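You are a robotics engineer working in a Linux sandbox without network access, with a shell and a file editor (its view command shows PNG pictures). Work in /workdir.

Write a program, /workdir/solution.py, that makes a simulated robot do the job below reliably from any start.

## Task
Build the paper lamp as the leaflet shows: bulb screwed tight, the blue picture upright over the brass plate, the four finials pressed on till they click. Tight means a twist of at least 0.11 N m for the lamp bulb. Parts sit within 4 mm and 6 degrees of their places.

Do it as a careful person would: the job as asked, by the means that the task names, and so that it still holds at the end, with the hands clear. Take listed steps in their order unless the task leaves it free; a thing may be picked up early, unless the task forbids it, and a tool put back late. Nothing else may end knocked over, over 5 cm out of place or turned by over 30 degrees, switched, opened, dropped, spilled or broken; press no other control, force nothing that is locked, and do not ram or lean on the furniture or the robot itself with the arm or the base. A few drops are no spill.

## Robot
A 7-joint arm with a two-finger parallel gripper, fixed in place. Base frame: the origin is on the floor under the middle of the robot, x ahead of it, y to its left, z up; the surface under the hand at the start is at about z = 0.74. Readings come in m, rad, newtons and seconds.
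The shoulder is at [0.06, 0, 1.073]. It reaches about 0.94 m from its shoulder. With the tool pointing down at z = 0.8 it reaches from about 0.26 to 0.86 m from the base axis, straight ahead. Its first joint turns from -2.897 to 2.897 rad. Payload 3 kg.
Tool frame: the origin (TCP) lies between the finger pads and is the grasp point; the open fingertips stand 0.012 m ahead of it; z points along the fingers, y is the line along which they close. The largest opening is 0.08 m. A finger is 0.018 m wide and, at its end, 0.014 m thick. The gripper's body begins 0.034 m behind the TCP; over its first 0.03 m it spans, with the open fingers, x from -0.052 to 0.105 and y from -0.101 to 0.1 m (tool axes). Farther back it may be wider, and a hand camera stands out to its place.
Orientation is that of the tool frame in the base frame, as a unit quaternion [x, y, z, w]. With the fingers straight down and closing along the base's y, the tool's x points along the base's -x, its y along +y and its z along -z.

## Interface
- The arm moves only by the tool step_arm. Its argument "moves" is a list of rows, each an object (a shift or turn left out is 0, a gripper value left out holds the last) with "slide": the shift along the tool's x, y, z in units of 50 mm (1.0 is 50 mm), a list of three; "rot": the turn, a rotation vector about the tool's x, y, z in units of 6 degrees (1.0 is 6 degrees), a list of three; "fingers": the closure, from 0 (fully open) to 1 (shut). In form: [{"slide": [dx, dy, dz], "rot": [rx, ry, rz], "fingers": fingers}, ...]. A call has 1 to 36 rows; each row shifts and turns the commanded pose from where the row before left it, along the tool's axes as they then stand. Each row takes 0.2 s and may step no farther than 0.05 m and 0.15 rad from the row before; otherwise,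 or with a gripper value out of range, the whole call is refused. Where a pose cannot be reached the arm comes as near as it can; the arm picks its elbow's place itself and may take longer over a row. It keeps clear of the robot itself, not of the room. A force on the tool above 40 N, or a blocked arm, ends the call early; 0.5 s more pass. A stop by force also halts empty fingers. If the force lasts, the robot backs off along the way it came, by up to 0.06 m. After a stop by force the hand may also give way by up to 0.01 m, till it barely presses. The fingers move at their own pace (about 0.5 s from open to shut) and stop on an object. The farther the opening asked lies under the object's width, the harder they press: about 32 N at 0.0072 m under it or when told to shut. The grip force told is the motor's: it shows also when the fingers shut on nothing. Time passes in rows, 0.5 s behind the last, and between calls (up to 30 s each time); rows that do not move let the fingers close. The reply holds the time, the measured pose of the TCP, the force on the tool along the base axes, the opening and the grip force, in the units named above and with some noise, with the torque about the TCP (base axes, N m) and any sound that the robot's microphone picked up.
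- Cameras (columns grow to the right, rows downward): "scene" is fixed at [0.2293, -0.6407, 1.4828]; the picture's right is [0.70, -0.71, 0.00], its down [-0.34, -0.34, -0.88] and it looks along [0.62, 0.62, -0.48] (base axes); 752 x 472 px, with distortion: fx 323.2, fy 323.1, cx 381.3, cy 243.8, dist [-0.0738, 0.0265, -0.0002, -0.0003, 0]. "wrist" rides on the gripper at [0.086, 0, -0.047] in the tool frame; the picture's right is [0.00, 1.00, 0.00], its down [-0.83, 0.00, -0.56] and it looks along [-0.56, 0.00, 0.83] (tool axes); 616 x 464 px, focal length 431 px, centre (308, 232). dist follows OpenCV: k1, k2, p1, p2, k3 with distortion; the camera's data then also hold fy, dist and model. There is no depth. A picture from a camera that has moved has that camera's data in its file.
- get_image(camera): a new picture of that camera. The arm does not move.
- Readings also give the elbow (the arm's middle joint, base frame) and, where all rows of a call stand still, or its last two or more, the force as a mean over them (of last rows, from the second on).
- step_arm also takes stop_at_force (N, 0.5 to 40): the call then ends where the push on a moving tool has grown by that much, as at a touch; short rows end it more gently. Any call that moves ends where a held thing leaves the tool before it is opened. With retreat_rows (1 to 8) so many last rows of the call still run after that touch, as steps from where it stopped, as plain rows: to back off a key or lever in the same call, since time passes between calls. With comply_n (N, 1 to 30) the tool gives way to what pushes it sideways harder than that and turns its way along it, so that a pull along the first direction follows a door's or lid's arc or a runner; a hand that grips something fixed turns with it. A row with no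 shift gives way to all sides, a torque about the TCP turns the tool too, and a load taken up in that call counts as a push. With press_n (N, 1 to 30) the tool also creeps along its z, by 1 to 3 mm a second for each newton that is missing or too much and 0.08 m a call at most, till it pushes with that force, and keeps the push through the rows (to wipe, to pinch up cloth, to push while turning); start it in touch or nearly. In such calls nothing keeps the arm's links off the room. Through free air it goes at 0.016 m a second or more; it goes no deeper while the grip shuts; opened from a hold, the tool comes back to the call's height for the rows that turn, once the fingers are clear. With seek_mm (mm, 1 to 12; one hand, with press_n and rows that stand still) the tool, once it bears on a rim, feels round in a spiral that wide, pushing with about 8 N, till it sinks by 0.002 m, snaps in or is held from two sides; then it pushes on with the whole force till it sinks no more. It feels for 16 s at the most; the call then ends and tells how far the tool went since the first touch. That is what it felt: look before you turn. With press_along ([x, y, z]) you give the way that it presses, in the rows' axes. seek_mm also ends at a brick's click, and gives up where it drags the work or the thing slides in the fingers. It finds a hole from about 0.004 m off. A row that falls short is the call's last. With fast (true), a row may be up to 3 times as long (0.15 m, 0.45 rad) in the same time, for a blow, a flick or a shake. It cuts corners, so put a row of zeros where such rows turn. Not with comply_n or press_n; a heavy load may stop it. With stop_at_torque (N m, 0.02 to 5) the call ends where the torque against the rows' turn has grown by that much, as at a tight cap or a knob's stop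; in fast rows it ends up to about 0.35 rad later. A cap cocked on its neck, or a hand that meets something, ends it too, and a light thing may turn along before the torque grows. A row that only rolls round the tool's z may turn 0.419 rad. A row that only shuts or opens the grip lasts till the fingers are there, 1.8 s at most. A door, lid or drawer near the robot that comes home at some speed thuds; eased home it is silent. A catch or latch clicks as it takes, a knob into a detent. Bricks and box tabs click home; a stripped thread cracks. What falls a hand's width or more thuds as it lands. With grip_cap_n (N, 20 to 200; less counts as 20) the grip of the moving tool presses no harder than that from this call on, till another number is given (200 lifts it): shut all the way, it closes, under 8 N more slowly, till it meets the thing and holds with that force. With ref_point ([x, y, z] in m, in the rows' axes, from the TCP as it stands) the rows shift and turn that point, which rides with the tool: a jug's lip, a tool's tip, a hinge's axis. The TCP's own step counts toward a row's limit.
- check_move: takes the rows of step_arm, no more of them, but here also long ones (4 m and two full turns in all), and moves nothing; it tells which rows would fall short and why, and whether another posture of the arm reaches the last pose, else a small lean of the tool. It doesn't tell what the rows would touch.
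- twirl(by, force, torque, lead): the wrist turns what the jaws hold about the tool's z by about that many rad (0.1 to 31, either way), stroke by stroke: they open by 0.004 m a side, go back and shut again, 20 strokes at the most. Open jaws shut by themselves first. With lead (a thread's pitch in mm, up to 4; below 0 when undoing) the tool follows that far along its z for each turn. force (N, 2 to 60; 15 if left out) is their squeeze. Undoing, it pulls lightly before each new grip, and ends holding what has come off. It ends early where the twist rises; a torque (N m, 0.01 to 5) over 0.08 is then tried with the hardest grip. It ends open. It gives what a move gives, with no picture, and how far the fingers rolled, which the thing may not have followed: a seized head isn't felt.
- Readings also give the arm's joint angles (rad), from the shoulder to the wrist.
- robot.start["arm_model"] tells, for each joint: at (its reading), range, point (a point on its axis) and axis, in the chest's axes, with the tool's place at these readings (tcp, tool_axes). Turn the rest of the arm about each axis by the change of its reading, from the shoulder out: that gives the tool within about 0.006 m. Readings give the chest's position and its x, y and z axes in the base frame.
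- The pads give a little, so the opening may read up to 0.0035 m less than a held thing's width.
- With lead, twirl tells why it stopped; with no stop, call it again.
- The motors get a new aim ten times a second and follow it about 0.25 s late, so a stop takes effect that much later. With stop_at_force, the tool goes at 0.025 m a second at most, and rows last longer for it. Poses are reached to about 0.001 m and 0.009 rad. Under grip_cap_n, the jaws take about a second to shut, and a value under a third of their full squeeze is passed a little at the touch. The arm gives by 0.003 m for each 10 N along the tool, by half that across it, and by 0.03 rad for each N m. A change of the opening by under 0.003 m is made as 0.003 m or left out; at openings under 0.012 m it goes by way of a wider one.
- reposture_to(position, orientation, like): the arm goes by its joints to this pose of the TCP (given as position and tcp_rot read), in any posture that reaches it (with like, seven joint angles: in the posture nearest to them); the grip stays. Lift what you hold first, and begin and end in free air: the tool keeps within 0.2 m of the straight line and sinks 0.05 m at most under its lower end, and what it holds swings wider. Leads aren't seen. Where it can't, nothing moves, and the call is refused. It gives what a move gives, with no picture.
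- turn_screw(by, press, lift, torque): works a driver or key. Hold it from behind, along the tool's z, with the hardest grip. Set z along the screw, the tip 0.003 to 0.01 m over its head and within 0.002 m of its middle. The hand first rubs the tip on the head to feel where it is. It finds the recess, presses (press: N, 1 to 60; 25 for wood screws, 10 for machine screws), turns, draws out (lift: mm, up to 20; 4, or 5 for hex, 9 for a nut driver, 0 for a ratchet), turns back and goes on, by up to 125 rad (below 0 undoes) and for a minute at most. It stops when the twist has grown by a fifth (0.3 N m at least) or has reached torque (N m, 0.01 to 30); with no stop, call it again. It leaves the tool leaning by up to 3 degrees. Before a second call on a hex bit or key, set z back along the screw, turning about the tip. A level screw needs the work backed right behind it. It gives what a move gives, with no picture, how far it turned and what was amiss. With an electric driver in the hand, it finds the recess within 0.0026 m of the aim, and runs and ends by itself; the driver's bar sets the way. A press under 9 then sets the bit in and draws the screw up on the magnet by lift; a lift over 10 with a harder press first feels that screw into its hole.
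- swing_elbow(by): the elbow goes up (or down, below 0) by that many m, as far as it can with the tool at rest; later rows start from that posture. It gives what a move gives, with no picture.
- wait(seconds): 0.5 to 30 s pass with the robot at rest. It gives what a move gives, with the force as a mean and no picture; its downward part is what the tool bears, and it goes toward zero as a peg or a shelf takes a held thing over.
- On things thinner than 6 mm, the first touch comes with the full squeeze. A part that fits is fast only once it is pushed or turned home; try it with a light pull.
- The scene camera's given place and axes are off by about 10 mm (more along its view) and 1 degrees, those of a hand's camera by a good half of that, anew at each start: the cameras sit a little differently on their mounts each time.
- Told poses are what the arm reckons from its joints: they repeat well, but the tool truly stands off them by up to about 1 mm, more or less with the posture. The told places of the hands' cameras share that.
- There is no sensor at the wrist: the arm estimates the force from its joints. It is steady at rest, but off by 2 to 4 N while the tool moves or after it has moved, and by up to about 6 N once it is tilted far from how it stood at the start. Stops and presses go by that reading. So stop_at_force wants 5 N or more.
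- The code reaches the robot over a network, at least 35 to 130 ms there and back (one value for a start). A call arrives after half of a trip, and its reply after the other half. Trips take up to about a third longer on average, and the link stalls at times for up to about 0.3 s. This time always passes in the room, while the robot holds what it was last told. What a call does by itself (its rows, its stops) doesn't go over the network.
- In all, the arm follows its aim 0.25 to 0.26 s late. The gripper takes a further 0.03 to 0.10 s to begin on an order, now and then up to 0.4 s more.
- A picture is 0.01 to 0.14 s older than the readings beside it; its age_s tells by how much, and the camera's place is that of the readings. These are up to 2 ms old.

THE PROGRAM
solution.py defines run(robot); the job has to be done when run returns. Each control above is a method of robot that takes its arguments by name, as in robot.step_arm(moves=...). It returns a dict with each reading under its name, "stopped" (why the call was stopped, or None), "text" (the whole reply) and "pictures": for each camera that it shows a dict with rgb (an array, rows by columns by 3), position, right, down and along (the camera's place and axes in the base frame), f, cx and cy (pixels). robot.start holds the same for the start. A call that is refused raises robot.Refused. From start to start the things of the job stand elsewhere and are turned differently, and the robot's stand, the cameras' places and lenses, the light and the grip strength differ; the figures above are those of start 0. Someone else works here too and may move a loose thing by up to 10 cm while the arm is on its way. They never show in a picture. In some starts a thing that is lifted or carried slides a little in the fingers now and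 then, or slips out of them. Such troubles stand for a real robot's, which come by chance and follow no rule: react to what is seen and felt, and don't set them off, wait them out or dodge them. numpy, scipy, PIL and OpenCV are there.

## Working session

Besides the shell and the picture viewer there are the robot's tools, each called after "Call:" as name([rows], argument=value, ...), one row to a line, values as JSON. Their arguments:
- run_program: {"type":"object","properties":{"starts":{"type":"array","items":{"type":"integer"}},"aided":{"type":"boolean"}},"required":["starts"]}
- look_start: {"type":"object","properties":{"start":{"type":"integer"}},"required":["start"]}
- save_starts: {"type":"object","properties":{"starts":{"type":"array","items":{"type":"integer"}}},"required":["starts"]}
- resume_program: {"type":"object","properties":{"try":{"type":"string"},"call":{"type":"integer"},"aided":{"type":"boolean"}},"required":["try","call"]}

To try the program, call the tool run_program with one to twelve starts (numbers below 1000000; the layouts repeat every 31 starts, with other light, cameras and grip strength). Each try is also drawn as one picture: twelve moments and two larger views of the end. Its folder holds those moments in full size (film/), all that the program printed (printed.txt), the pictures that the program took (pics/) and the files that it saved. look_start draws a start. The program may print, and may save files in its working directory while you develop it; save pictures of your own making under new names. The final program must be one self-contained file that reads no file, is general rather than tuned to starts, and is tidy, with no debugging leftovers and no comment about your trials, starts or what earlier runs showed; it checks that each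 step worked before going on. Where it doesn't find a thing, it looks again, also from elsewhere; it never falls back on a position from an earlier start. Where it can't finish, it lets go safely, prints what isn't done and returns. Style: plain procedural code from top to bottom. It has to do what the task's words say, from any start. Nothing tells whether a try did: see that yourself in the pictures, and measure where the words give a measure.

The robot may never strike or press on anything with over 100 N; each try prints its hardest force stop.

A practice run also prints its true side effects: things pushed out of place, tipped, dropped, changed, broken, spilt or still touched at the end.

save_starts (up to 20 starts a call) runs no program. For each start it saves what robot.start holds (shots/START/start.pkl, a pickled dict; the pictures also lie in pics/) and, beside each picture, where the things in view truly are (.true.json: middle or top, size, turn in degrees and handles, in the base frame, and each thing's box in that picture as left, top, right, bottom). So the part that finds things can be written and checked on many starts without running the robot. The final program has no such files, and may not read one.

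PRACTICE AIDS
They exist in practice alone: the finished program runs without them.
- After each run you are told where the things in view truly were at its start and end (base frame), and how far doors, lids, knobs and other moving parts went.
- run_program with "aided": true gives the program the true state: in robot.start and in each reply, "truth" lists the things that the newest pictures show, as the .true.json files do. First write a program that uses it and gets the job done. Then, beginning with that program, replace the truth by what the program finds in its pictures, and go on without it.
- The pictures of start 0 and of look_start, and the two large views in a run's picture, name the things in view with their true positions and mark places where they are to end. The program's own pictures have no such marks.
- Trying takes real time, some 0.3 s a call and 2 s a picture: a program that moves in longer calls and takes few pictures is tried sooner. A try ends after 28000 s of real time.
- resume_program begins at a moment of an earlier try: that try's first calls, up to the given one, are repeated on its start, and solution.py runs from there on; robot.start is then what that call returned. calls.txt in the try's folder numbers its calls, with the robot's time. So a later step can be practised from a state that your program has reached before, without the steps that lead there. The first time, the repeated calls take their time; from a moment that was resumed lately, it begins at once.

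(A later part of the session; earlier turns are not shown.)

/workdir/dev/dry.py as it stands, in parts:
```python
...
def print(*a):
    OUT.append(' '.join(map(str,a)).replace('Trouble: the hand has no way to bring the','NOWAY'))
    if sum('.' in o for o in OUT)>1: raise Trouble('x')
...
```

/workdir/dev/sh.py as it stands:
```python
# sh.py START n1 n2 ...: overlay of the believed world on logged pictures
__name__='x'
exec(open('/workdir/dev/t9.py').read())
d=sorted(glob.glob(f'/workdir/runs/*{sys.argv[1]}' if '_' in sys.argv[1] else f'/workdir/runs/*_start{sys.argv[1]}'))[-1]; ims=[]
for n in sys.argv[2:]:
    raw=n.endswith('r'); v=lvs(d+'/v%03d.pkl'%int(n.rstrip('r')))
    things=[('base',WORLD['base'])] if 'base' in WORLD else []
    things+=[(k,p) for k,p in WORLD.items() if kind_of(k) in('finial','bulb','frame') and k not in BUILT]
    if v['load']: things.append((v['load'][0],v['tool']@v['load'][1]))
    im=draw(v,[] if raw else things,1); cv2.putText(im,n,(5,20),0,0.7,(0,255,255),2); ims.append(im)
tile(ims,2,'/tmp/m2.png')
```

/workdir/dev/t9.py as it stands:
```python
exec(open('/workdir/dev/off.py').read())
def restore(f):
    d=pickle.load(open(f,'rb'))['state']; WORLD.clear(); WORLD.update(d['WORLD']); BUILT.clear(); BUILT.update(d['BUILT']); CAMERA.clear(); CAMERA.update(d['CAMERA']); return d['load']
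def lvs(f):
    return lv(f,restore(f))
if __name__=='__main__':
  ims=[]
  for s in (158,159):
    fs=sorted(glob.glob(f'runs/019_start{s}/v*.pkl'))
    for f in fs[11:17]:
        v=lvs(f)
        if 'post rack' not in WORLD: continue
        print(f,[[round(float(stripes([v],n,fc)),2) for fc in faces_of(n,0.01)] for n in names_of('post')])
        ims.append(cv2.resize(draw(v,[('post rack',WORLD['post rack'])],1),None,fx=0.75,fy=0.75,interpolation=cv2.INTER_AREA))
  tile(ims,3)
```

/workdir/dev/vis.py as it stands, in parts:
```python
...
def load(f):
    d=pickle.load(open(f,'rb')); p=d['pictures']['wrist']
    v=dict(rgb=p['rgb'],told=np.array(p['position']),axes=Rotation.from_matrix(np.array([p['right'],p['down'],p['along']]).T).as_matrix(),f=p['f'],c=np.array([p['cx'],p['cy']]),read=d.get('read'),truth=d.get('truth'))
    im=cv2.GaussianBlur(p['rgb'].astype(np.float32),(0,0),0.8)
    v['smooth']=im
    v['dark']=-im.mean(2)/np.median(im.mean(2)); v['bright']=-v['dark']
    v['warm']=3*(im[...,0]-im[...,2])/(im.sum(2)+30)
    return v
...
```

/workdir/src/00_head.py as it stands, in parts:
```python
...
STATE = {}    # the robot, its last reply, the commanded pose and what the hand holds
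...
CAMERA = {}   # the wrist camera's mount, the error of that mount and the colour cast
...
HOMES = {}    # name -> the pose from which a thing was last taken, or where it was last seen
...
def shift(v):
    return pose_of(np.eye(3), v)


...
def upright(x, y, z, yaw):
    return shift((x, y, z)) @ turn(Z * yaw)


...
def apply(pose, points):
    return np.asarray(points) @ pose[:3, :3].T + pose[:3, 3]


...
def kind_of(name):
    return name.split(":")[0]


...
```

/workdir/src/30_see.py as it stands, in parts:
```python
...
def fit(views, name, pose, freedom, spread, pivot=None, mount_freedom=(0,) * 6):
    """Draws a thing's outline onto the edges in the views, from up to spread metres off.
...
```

```bash
cd /workdir && grep -n "picture" runs/027_start257/log.txt | awk '$2>760 && $2<830' | head; python3 - <<'E'
import pickle,glob
for f in sorted(glob.glob('/workdir/runs/027_start257/v*.pkl')):
    n=int(f[-7:-4])
    if 390<n<470:
        r=pickle.load(open(f,'rb')); T=r['truth']; T=T['things'] if isinstance(T,dict) else T
        print(n,[(t['centre'],t['tilt']) for t in T if 'finial' in t['name'] and t['centre'][2]>0.8],[t['centre'] for t in T if 'frame' in t['name']], [t['centre'] for t in T if 'post' in t['name'] and t['centre'][0]>0.7 and t['centre'][1]<0.1])
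E
grep -h "press_n" -B3 runs/02[57]*/log.txt | grep -A3 "enter True" | awk '/enter/{e=$4} /lower rest/{l=$4} /saf|stop_at_force/{z0=$0; gsub(/[\[\]]/," ",z0); split(z0,a," "); z=a[8]} /press_n/{s=$0; gsub(/[\[\]]/," ",s); split(s,b," "); printf "%.1f/%.1f%s ", l, z-b[8], (s~/snap/?"":"!")}'; python3 dev/sh.py 257 392 392r
```

```text
481: 775.8   #412 picture
496: 794.8   #425 picture
501: 798.7   #429 picture
514: 817.1   #442 picture
392 [([0.703, 0.191, 0.962], 0), ([0.715, 0.07, 1.004], 1)] [[0.649, 0.125, 0.963]] [[0.715, 0.072, 0.857]]
412 [([0.703, 0.191, 0.962], 0), ([0.715, 0.071, 0.963], 0)] [[0.649, 0.125, 0.963]] [[0.715, 0.071, 0.857]]
425 [([0.703, 0.191, 0.962], 0), ([0.715, 0.071, 0.963], 0)] [[0.649, 0.125, 0.963]] [[0.715, 0.071, 0.857]]
429 [([0.703, 0.191, 0.962], 0), ([0.715, 0.071, 0.963], 0)] [[0.649, 0.125, 0.963]] [[0.715, 0.071, 0.857]]
442 [([0.596, 0.058, 1.005], 0), ([0.703, 0.191, 0.962], 0), ([0.715, 0.071, 0.963], 0)] [[0.649, 0.125, 0.963]] [[0.715, 0.071, 0.857]]
465 [([0.596, 0.059, 0.962], 0), ([0.703, 0.191, 0.962], 0), ([0.715, 0.071, 0.963], 0)] [[0.649, 0.124, 0.963]] [[0.715, 0.072, 0.857]]
1.6/2.0 2.3/1.6 2.1/3.6 2.4/3.3 1.7/1.2 0.5/1.8 1.1/1.2 1.9/1.1 1.0/1.0 1.4/1.2 1.9/1.4 0.7/2.8 2.1/1.5 2.4/1.8 2.2/1.5 2.4/3.8! 2.1/1.5 1.8/3.7 1.5/5.1 1.9/1.5 2.1/4.4 2.0/2.0 2.4/1.5 1.4/1.5 1.8/1.3 2.3/2.6 2.0/1.8 2.0/3.2 2.2/1.9 1.2/1.6 1.8/1.4 2.0/3.6 2.3/1.3 1.7/1.3 0.8/1.5 2.0/1.1 1.7/1.7 1.9/4.4 1.9/5.3 1.9/1.7 1.7/1.2 1.7/1.5 0.6/1.1 1.8/1.2 1.5/1.4 1.8/1.3 2.0/4.1 2.4/1.3 2.1/5.5 2.0/5.2! 1.8/4.0 1.8/5.4 1.9/1.2 2.3/1.3 1.7/2.2 2.1/1.3 0.7/1.2 2.0/5.5 1.9/3.4 1.4/1.4 1.2/2.0 1.7/3.4 2.2/3.7 1.7/2.2 2.1/5.1 2.1/3.4 1.9/2.5 2.0/3.9 2.2/1.3 1.6/1.3 1.8/1.3 1.5/1.4 2.2/1.5 
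```

View /tmp/m2.png

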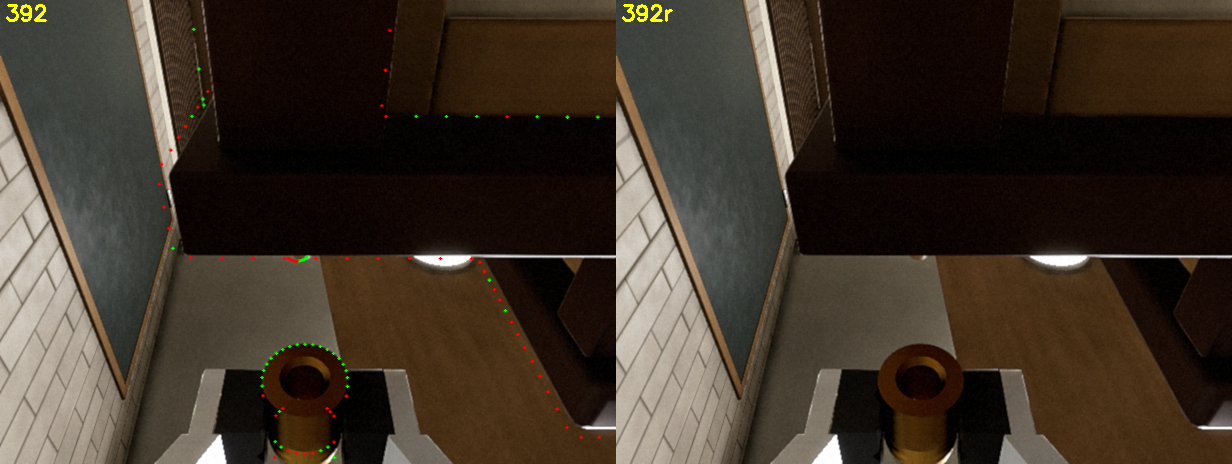

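```bash
cd /workdir && cat dev/ev2.py; cat > dev/t23.py <<'E'
# panel slide visibility
__name__='x'
exec(open('/workdir/dev/t9.py').read())
np.set_printoptions(precision=2)
for d in sum((sorted(glob.glob(g)) for g in sys.argv[1:]),[]):
    for f in sorted(glob.glob(d+'/v*.pkl')):
        r=pickle.load(open(f,'rb')); ld=r['state']['load']
        if not ld or kind_of(ld[0])!='panel' or int(f[-7:-4])>590: continue
        STATE['attempt']=0; CAMERA.clear(); v=lvs(f); HOMES.update(r['state']['HOMES']); pose=v['tool']@ld[1]; tool=v['tool']
        T=r['truth']; T=T['things'] if isinstance(T,dict) else T; m=apply(pose,Z*0.079); t=min((t for t in T if 'panel' in t['name']),key=lambda t:np.linalg.norm(m-t['centre']))
        e=(m-t['centre'])[2]*1000
        level = upright(*tool[:3, 3], np.arctan2(-tool[0, 1], tool[1, 1]))
        fits=[fit([v],ld[0],shift(-Z*s)@pose,(0.0005,0.0003,0.001,0.002,0.0005,0.0005),0.004,level) for s in np.arange(0,0.025,0.004)]
        sh=np.array([x[1] for x in fits]); b=sh.argmax()
        if e>2.5 or b>1: print(f[5:],'true %.1f'%e,'best %.1f'%((pose-fits[b][0])[2,3]*1000),sh)
E
export OMP_NUM_THREADS=1 OPENBLAS_NUM_THREADS=1; (python3 dev/t23.py 'runs/027*' > /tmp/a0.txt 2>&1 & python3 dev/t23.py 'runs/025*' 'runs/024*196' > /tmp/a1.txt 2>&1; wait); cat /tmp/a0.txt /tmp/a1.txt
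```

```text
# check_load on logged hover pictures, as logged and with made-up slides
__name__='x'
exec(open('/workdir/dev/t9.py').read())
np.set_printoptions(precision=1)
KIND={'paper lamp base':'base','lamp post':'post','white lattice panel':'panel','blue picture panel':'panel','lamp top frame':'frame','lamp bulb':'bulb','brass finial':'finial'}
MID={'base':-0.006,'post':0.0835,'panel':0.079,'frame':0.029,'bulb':0.033,'finial':0.016}
def hovers(pats,kind):
    for d in sorted(sum([glob.glob(p) for p in pats],[])):
        last=None
        for f in sorted(glob.glob(d+'/v*.pkl')):
            r=pickle.load(open(f,'rb')); ld=r['state']['load']
            if not ld: last=None; continue
            if last is not None and last[0]==ld[0]: continue
            last=ld
            if kind_of(ld[0])!=kind or 'HOMES' not in r['state'] or 'truth' not in r: continue
            T=r['truth']; T=T['things'] if isinstance(T,dict) else T; T=[t for t in T if KIND.get(t['name'])==kind]
            if T: yield f,r['state']['HOMES'],T
kind=sys.argv[1]; E=[]
for f,homes,T in hovers(['runs/02[3-9]*','runs/0[3-9]*'],kind):
    HOMES.update(homes); v=lvs(f); name,held=v['load']; tool=v['tool']; pose=tool@held
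    if pose[2,2]<0.95: continue
    m=apply(pose,Z*MID[kind]); t=np.array(min(T,key=lambda t:np.linalg.norm(m-t['centre']))['centre'])
    out=[]
    downs=[0*Z,-Z*0.005,-Z*0.008]+([-pose[:3,:3]@HOMES[name][2,:3]*s for s in (0.005,0.008)] if kind in('bulb',) else [])
    for d in downs:
        STATE['load']=v['load']=(name,invert(tool)@shift(-d)@pose); check_load(v)
        e=(apply(tool@STATE['load'][1],Z*MID[kind])-m)*1000; out.append((np.linalg.norm(e[:2]),e[2]))
    tr=(t-m)*1000; E.append(out); o=np.array(out)
    if np.abs(o).max()>2.5 or len(sys.argv)>2: print(f[5:],'true',tr,'lean %.0f'%(np.arccos(-tool[2,2])/DEG),' '.join('%.1f/%.1f'%x for x in out))
E=np.abs(E); print(len(E),'median',np.median(E,0).ravel(),'over 2.5',(E>2.5).sum(0).ravel())
027_start110/v382.pkl true 20.2 best 23.7 [0.87 0.83 0.83 0.81 0.92 0.92 0.96]
027_start110/v396.pkl true 20.1 best 24.0 [0.84 0.79 0.79 0.81 0.92 0.92 0.93]
027_start110/v410.pkl true 19.6 best 23.7 [0.6  0.53 0.58 0.47 0.84 0.87 0.91]
027_start110/v498.pkl true 23.3 best 24.2 [0.62 0.51 0.6  0.47 0.51 0.77 0.8 ]
027_start110/v586.pkl true 22.6 best 24.2 [0.68 0.61 0.6  0.5  0.51 0.81 0.83]
025_start219/v318.pkl true 0.0 best 7.8 [0.88 0.9  0.94 0.77 0.74 0.72 0.74]
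025_start221/v228.pkl true 5.3 best 7.6 [0.91 0.99 0.99 0.99 0.8  0.83 0.8 ]
025_start223/v254.pkl true 3.6 best 4.2 [0.95 0.98 0.98 0.96 0.85 0.81 0.77]
025_start223/v277.pkl true 4.7 best 7.8 [0.92 1.   1.   1.   0.91 0.82 0.77]
025_start223/v323.pkl true 3.0 best 4.0 [0.98 0.98 0.96 0.87 0.85 0.84 0.82]
025_start225/v328.pkl true 0.1 best 7.9 [0.94 0.94 0.96 0.9  0.9  0.87 0.85]
025_start232/v284.pkl true 6.4 best 11.7 [0.84 0.91 0.95 0.98 0.94 0.86 0.81]
025_start235/v299.pkl true 0.5 best 7.5 [0.98 0.99 1.   0.83 0.76 0.71 0.66]
025_start235/v322.pkl true -0.1 best 7.5 [0.96 0.97 1.   0.85 0.73 0.59 0.51]
024_start196/v261.pkl true 8.9 best 15.5 [0.71 0.84 0.96 0.96 0.99 0.87 0.74]
```

```bash
cd /workdir && wc -l src/*.py && cat src/00_head.py src/10_plan.py
```

```text
  167 src/00_head.py
  136 src/10_plan.py
  138 src/20_move.py
  275 src/30_see.py
  230 src/40_stock.py
  295 src/50_handle.py
  258 src/60_job.py
 1499 total
"""Builds the paper lamp: bulb, four posts, three lattice panels, the picture, the top frame, four finials.

Every pose is a 4 x 4 matrix in the robot's base frame; lengths are in metres and angles in radians.
"""
from contextlib import suppress

import cv2
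import numpy as np
from scipy import ndimage
from scipy.spatial.transform import Rotation

X, Y, Z = np.eye(3)
DEG = np.pi / 180
QUARTER = np.pi / 2
TABLE = 0.74
POSTS, PANELS, FINIALS = ([f"{kind}:{index}" for index in range(4)] for kind in ("post", "panel", "finial"))
PARTS = ["bulb", *POSTS, *PANELS, "frame", *FINIALS]

STATE = {}    # the robot, its last reply, the commanded pose and what the hand holds
ARM = {}      # the arm's joint axes and limits
CAMERA = {}   # the wrist camera's mount, the error of that mount and the colour cast
WORLD = {}    # name -> pose of everything on the table; a name is a kind, or "kind:number"
HOMES = {}    # name -> the pose from which a thing was last taken, or where it was last seen
BUILT = {}    # name -> pose relative to the lamp's base, for the parts that are in place
DICE = np.random.default_rng(0)     # varies the plan when a step is tried again


class Trouble(Exception):
    """A step did not come off; it may be tried again after a new look."""


class NoWay(Trouble):
    """The arm cannot get to a pose without meeting something."""


# ---------------------------------------------------------------- poses

def unit(v):
    return v / np.maximum(np.linalg.norm(v, axis=-1, keepdims=True), 1e-12)


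def pose_of(rotation, place):
    pose = np.eye(4)
    pose[:3, :3], pose[:3, 3] = rotation, place
    return pose


def shift(v):
    return pose_of(np.eye(3), v)


def turn(v):
    return pose_of(Rotation.from_rotvec(v).as_matrix(), 0)


def upright(x, y, z, yaw):
    return shift((x, y, z)) @ turn(Z * yaw)


def invert(pose):
    return pose_of(pose[:3, :3].T, -pose[:3, :3].T @ pose[:3, 3])


def apply(pose, points):
    return np.asarray(points) @ pose[:3, :3].T + pose[:3, 3]


def yaw_of(pose):
    return np.arctan2(pose[1, 0], pose[0, 0])


def heading(yaw):
    return np.array([np.cos(yaw), np.sin(yaw), 0])


def wrap(angle, period=2 * np.pi):
    return (angle + period / 2) % period - period / 2


def apart(a, b):
    return np.linalg.norm(a[:3, 3] - b[:3, 3])


def angle_between(a, b):
    return Rotation.from_matrix(a[:3, :3].T @ b[:3, :3]).magnitude()


def from_above(place, yaw, pitch=0.0):
    """Fingers down and the camera behind them as seen along yaw; pitch swings the fingers ahead."""
    return upright(*place, yaw) @ turn(Y * (np.pi - pitch))


def kind_of(name):
    return name.split(":")[0]


# ---------------------------------------------------------------- the kit

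def solid(colour, profile, sides=32, stretch=(1, 1), at=(0, 0)):
    """A body with a regular section round z, from its profile of (height, radius) in millimetres."""
    angles = (np.arange(sides + 1) + 0.5) * 2 * np.pi / sides
    ring = np.stack([np.cos(angles), np.sin(angles)], 1) * stretch / np.cos(np.pi / sides)
    return colour, np.array([[(*(radius * point + at), height) for point in ring] for height, radius in profile]) / 1000


def cuboid(colour, half_x, half_y, low, high, at=(0, 0)):
    return solid(colour, [(low, 0), (low, 1), (high, 1), (high, 0)], 4, (half_x, half_y), at)


CORNERS = np.array([(-1, -1), (1, -1), (1, 1), (-1, 1)])
GLOBE = [(47 - 19 * np.cos(angle), 19 * np.sin(angle)) for angle in np.linspace(62, 180, 11) * DEG]

# The base, the racks and the block have their origin on top, a post where its shoulder rests, the others
# at their bottom. The brass plate and the face of a panel look along -y; a post's grooves open to +x and +y.
SOLIDS = {
    "base": [cuboid("dark", 80, 80, -30, 0), solid("white", [(0, 16.2), (21, 16.2), (21, 0)]),
             *(cuboid("black", 6.4, 6.4, -0.1, 0, 60 * corner) for corner in CORNERS)],
    "post": [cuboid("dark", 10, 10, 0, 160), solid("wood", [(160, 4), (178, 4), (183, 1.75), (183, 0)]),
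             cuboid("wood", 6, 6, -16, 0)],
    "panel": [cuboid("wood", 54, 2.5, 0, 158)],
    "frame": [solid("dark", [(6, 46), (0, 46), (0, 75), (12, 75), (12, 46), (6, 46)], 4), cuboid("dark", 72, 7, 46, 58),
              cuboid("dark", 6, 6, 12, 46, (58, 0)), cuboid("dark", 6, 6, 12, 46, (-58, 0))],
    "finial": [solid("brass", [(0, 0), (0, 9), (13.5, 9), (16.5, 6.3), (21.5, 8.7), (26, 7.7), (30.5, 3), (33.5, 0)])],
    "bulb": [solid("white", [(19, 9), *GLOBE]), solid("steel", [(0, 0), (0, 6), (2, 8.3), (19, 8.3)])],
    "post rack": [cuboid("wood", 22.5, 100, -24, 0)],
    "panel rack": [cuboid("wood", 67.5, 95, -28, 0)],
    "block": [cuboid("wood", 25, 25, -24, 0)],
    "leaflet": [cuboid("white", 211, 2, 0, 300)],
    "table": [cuboid("table", 2000, 2000, -200, 0)],
    "unseen": [cuboid("table", 500, 1000, 0, 265)],     # stands for all things until they have been seen
    "lamp": [cuboid("table", 92, 92, 0, 265)],          # stands for the finished lamp when planning ahead
}
SHAPES = {kind: [((grid.max((0, 1)) + grid.min((0, 1))) / 2, np.ptp(grid, axis=(0, 1)) / 2) for _, grid in solids]
          for kind, solids in SOLIDS.items()}
SLOTS = (-0.075, -0.025, 0.025, 0.075)
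CARRIES = {"base": BUILT, "post rack": {name: shift((0, y, 0)) for name, y in zip(POSTS, SLOTS)},
           "panel rack": {name: shift((0, y, -0.022)) for name, y in zip(PANELS, SLOTS)}}

# The hand without its fingers, as boxes (centre, half sizes): body (two), flange, knob, cable, plug, camera and stalk.
HAND = [((0, 0, -0.052), (0.021, 0.102, 0.018)), ((0, 0, -0.085), (0.03, 0.098, 0.017)),
        ((0, 0, -0.16), (0.046, 0.032, 0.06)), ((0, -0.06, -0.125), (0.027, 0.03, 0.025)),
        ((0, 0.066, -0.11), (0.012, 0.03, 0.012)), ((-0.04, 0, -0.067), (0.013, 0.018, 0.023)),
        ((0.092, 0, -0.057), (0.019, 0.017, 0.02)), ((0.055, 0, -0.075), (0.03, 0.007, 0.02))]
# The last two links as balls (centre, radius), from the middle of the wrist: y is the axis of joint 6, z that of joint 5 or 7.
FOREARM = np.array([(0, 30, 0, 54), (0, 80, 0, 52), (0, 88, -40, 46), (0, 88, -80, 42), (0, 78, -125, 40), (0, 50, -175, 48),
                    (0, 0, -220, 62), (0, 0, -275, 62), (0, 0, -330, 62)]) / 1000
WRIST = np.array([(0, 0, 0, 50), (-44, 0, 0, 50), (-88, 0, -37, 47), (-88, 0, 0, 47), (-88, 0, 40, 47), (-88, 0, 80, 47)]) / 1000


def with_parts(name, pose):
    """The poses of a thing and of the parts that it carries, by name."""
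    return {name: pose, **{part: pose @ seat for part, seat in CARRIES.get(name, {}).items()}}


def forget(name):
    """Takes a thing, and what it carries, off the table as it is known."""
    if name in WORLD:
        HOMES[name] = WORLD[name]
    for part in with_parts(name, np.eye(4)):
        WORLD.pop(part, None)


def finger_shape(opening):
    return [box for side in (1, -1) for box in (((0, side * (opening / 2 + 0.007), 0), (0.009, 0.007, 0.012)),
                                                ((0, side * (opening / 2 + 0.012), -0.023), (0.0105, 0.012, 0.011)))]


# ---------------------------------------------------------------- reach and clearance

def load_arm(start):
    model, chest = start["arm_model"], pose_of(np.array(start["chest axes"]).T, start["chest position"])
    tool = Rotation.from_matrix(np.array(model["tool_axes"]).T).as_matrix()
    ARM.update(at=np.array(model["at"]), limits=np.array(model["range"]), points=apply(chest, model["point"]),
               axes=unit(np.array(model["axis"]) @ chest[:3, :3].T), tool=chest @ pose_of(tool, model["tcp"]))


def forward(joints):
    """The tool poses, joint places and joint axes for rows of joint angles."""
    moved, points, axes = np.tile(np.eye(4), (len(joints), 1, 1)), [], []
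    for axis, point, angle in zip(ARM["axes"], ARM["points"], (joints - ARM["at"]).T[..., None, None]):
        points.append(moved[:, :3, :3] @ point + moved[:, :3, 3])
        axes.append(moved[:, :3, :3] @ axis)
        cross = np.cross(np.eye(3), axis)
        moved[:, :3, :3] = moved[:, :3, :3] @ (np.eye(3) + np.sin(angle) * cross + (1 - np.cos(angle)) * (cross @ cross))
        moved[:, :3, 3] = points[-1] - moved[:, :3, :3] @ point
    return moved @ ARM["tool"], np.stack(points, 1), np.stack(axes, 1)


def inverse(poses, joints, rounds=12, relax=False):
    """Joint angles for tool poses, from the given ones on; relax also brings the elbow upright."""
    low, high = ARM["limits"].T
    for count in range(rounds):
        tool, points, axes = forward(joints)
        swing = Rotation.from_matrix(poses[:, :3, :3] @ tool[:, :3, :3].transpose(0, 2, 1)).as_rotvec()
        error = np.hstack([poses[:, :3, 3] - tool[:, :3, 3], 0.3 * swing])[..., None]
        rate = np.concatenate([np.cross(axes, tool[:, None, :3, 3] - points), 0.3 * axes], 2)
        pull = (joints * [0, 0, -0.3, 0, -0.05, 0, 0] * (relax and count < rounds - 5))[..., None]
        step = pull + rate @ np.linalg.solve(rate.transpose(0, 2, 1) @ rate + 2e-4 * np.eye(6),
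                                             error - rate.transpose(0, 2, 1) @ pull)
        joints = joints + step[..., 0] * np.minimum(1, 0.5 / (np.abs(step).max(1) + 1e-9))
        joints[:, :6] = np.clip(joints[:, :6], low[:6], high[:6])
    return joints, np.linalg.norm(error[..., 0], axis=1)


def postures(paths):
    """For paths of tool poses (count, length, 4, 4): the best joint angles along each, and their cost."""
    low, high = ARM["limits"].T
    twists = (0, 1.5, -1.5)
    poses = np.concatenate([paths] * len(twists))
    joints = np.tile([0, 0.3, 0, 2.0, 0, 0.8, 0], (len(poses), 1))
    joints[:, 0] = np.arctan2(poses[:, 0, 1, 3], poses[:, 0, 0, 3])
    joints[:, 4] = np.repeat(twists, len(paths))
    off = forward(joints)[0][:, :3, :3].transpose(0, 2, 1) @ poses[:, 0, :3, :3]
    joints[:, 6] = np.arctan2(off[:, 1, 0] - off[:, 0, 1], off[:, 0, 0] + off[:, 1, 1])
    joints, worst = inverse(poses[:, 0], joints, 26, relax=True)
    middle = (low[6] + high[6]) / 2
    joints[:, 6] = middle + wrap(joints[:, 6] - middle)
    along = [joints]
    for index in range(1, paths.shape[1]):
        joints, error = inverse(poses[:, index], joints, 9)
        along.append(joints)
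        worst = np.maximum(worst, error)
    along = np.stack(along, 1)
    room = np.minimum(along - low, high - along).min((1, 2))
    room = np.minimum(room, along[..., 3].min(1) - 0.55)      # the elbow is straight at about 0.47
    cost = 0.1 * np.abs(along[:, 0, [2, 4]]).sum(1) + 0.3 * np.ptp(along, axis=1).max(1) + 2 * np.maximum(0.45 - room, 0)
    cost = np.where((worst < 0.001) & (room > 0.1), cost, np.inf).reshape(len(twists), -1)
    best, each = cost.argmin(0), np.arange(len(paths))
    return along[best * len(paths) + each], cost[best, each]


def boxes_of(shape, poses):
    """The poses (..., boxes, 4, 4) and half sizes of a shape's boxes."""
    return poses[..., None, :, :] @ np.array([shift(centre) for centre, _ in shape]), np.array([half for _, half in shape])


def world_boxes(skip=()):
    parts = [boxes_of(SHAPES[kind_of(name)], pose) for name, pose in WORLD.items() if name not in skip]
    return np.concatenate([part[0] for part in parts]), np.concatenate([part[1] for part in parts])


def gaps(poses, halves, skip):
    """For boxes (count, boxes, 4, 4): how far each stays from the things on the table (5 cm at most)."""
    fixed, sizes = world_boxes(skip)
    centres = np.einsum("oji,nboj->nboi", fixed[:, :3, :3], poses[:, :, None, :3, 3] - fixed[:, :3, 3])
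    rough = np.linalg.norm(np.maximum(np.abs(centres) - sizes, 0), axis=-1) - np.linalg.norm(halves, axis=1)[:, None]
    index, box, other = np.nonzero(rough < 0.05)
    own = (fixed[other, :3, :3].transpose(0, 2, 1) @ poses[index, box, :3, :3]).transpose(0, 2, 1)
    crossed = unit(np.cross(own[:, :, None], np.eye(3)).reshape(-1, 9, 3) + 1e-7 * X)
    axes = np.concatenate([np.broadcast_to(np.eye(3), own.shape), own, crossed], 1)
    spaces = (np.abs(axes @ centres[index, box, other, :, None]) - np.abs(axes) @ sizes[other, :, None]
              - np.abs(axes @ own.transpose(0, 2, 1)) @ halves[box, :, None])
    result = np.full(poses.shape[:2], 0.05)
    np.minimum.at(result, (index, box), spaces.max((1, 2)))
    return result


def hand_gap(tools, opening, skip=(), load=None):
    """The clearance of the hand, and of a load (name, pose in the hand). Fingers may come closer than the rest."""
    gap = gaps(*boxes_of(finger_shape(opening) + HAND, tools), skip)
    gap = np.minimum(5 * gap[:, :4].min(1), gap[:, 4:].min(1))
    if load:
        gap = np.minimum(gap, gaps(*boxes_of(SHAPES[kind_of(load[0])], tools @ load[1]), skip).min(1))
    return gap


def distances(points, names):
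    """How far each point (..., 3) lies from the nearest of some things."""
    poses, halves = world_boxes([name for name in WORLD if name not in names])
    local = np.einsum("bji,...bj->...bi", poses[:, :3, :3], points[..., None, :] - poses[:, :3, 3])
    return np.linalg.norm(np.maximum(np.abs(local) - halves, 0), axis=-1).min(-1)


def arm_gap(joints, skip=()):
    """The clearance of the forearm and the wrist; it counts for less, as their shape is known less well."""
    _, points, axes = forward(joints)
    centres = [points[:, None, 5] + balls[:, :3] @ np.stack([np.cross(axes[:, 5], along), axes[:, 5], along], 1)
               for balls, along in ((FOREARM, axes[:, 4]), (WRIST, axes[:, 6]))]
    return 0.7 * (distances(np.hstack(centres), set(WORLD) - set(skip)) - np.r_[FOREARM[:, 3], WRIST[:, 3]]).min(1)


def rate_paths(paths, opening, skip=(), load=None):
    """The joint angles and a cost for each path of tool poses; the cost is infinite if it is blocked or out of reach."""
    paths = np.array(paths)
    gap = hand_gap(paths.reshape(-1, 4, 4), opening, skip, load).reshape(paths.shape[:2]).min(1)
    joints, cost = np.zeros(paths.shape[:2] + (7,)), np.full(len(paths), np.inf)
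    free = np.flatnonzero(gap > 0.003)
    if len(free):
        joints[free], cost[free] = postures(paths[free])
        gap[free] = np.minimum(gap[free], arm_gap(joints[free].reshape(-1, 7), skip).reshape(len(free), -1).min(1))
    cost += 60 * np.maximum(0.015 - gap, 0) + 0.2 * STATE["attempt"] * DICE.random(len(paths))
    return joints, np.where(gap > 0.003, cost, np.inf)


def best_path(paths, penalties, opening, skip=(), load=None):
    """The index of the best of several paths, and the joint angles along it."""
    joints, cost = rate_paths(paths, opening, skip, load)
    best = int(np.argmin(cost + penalties))
    if np.isinf(cost[best]):
        raise NoWay("the hand has no free way")
    return best, joints[best]
```

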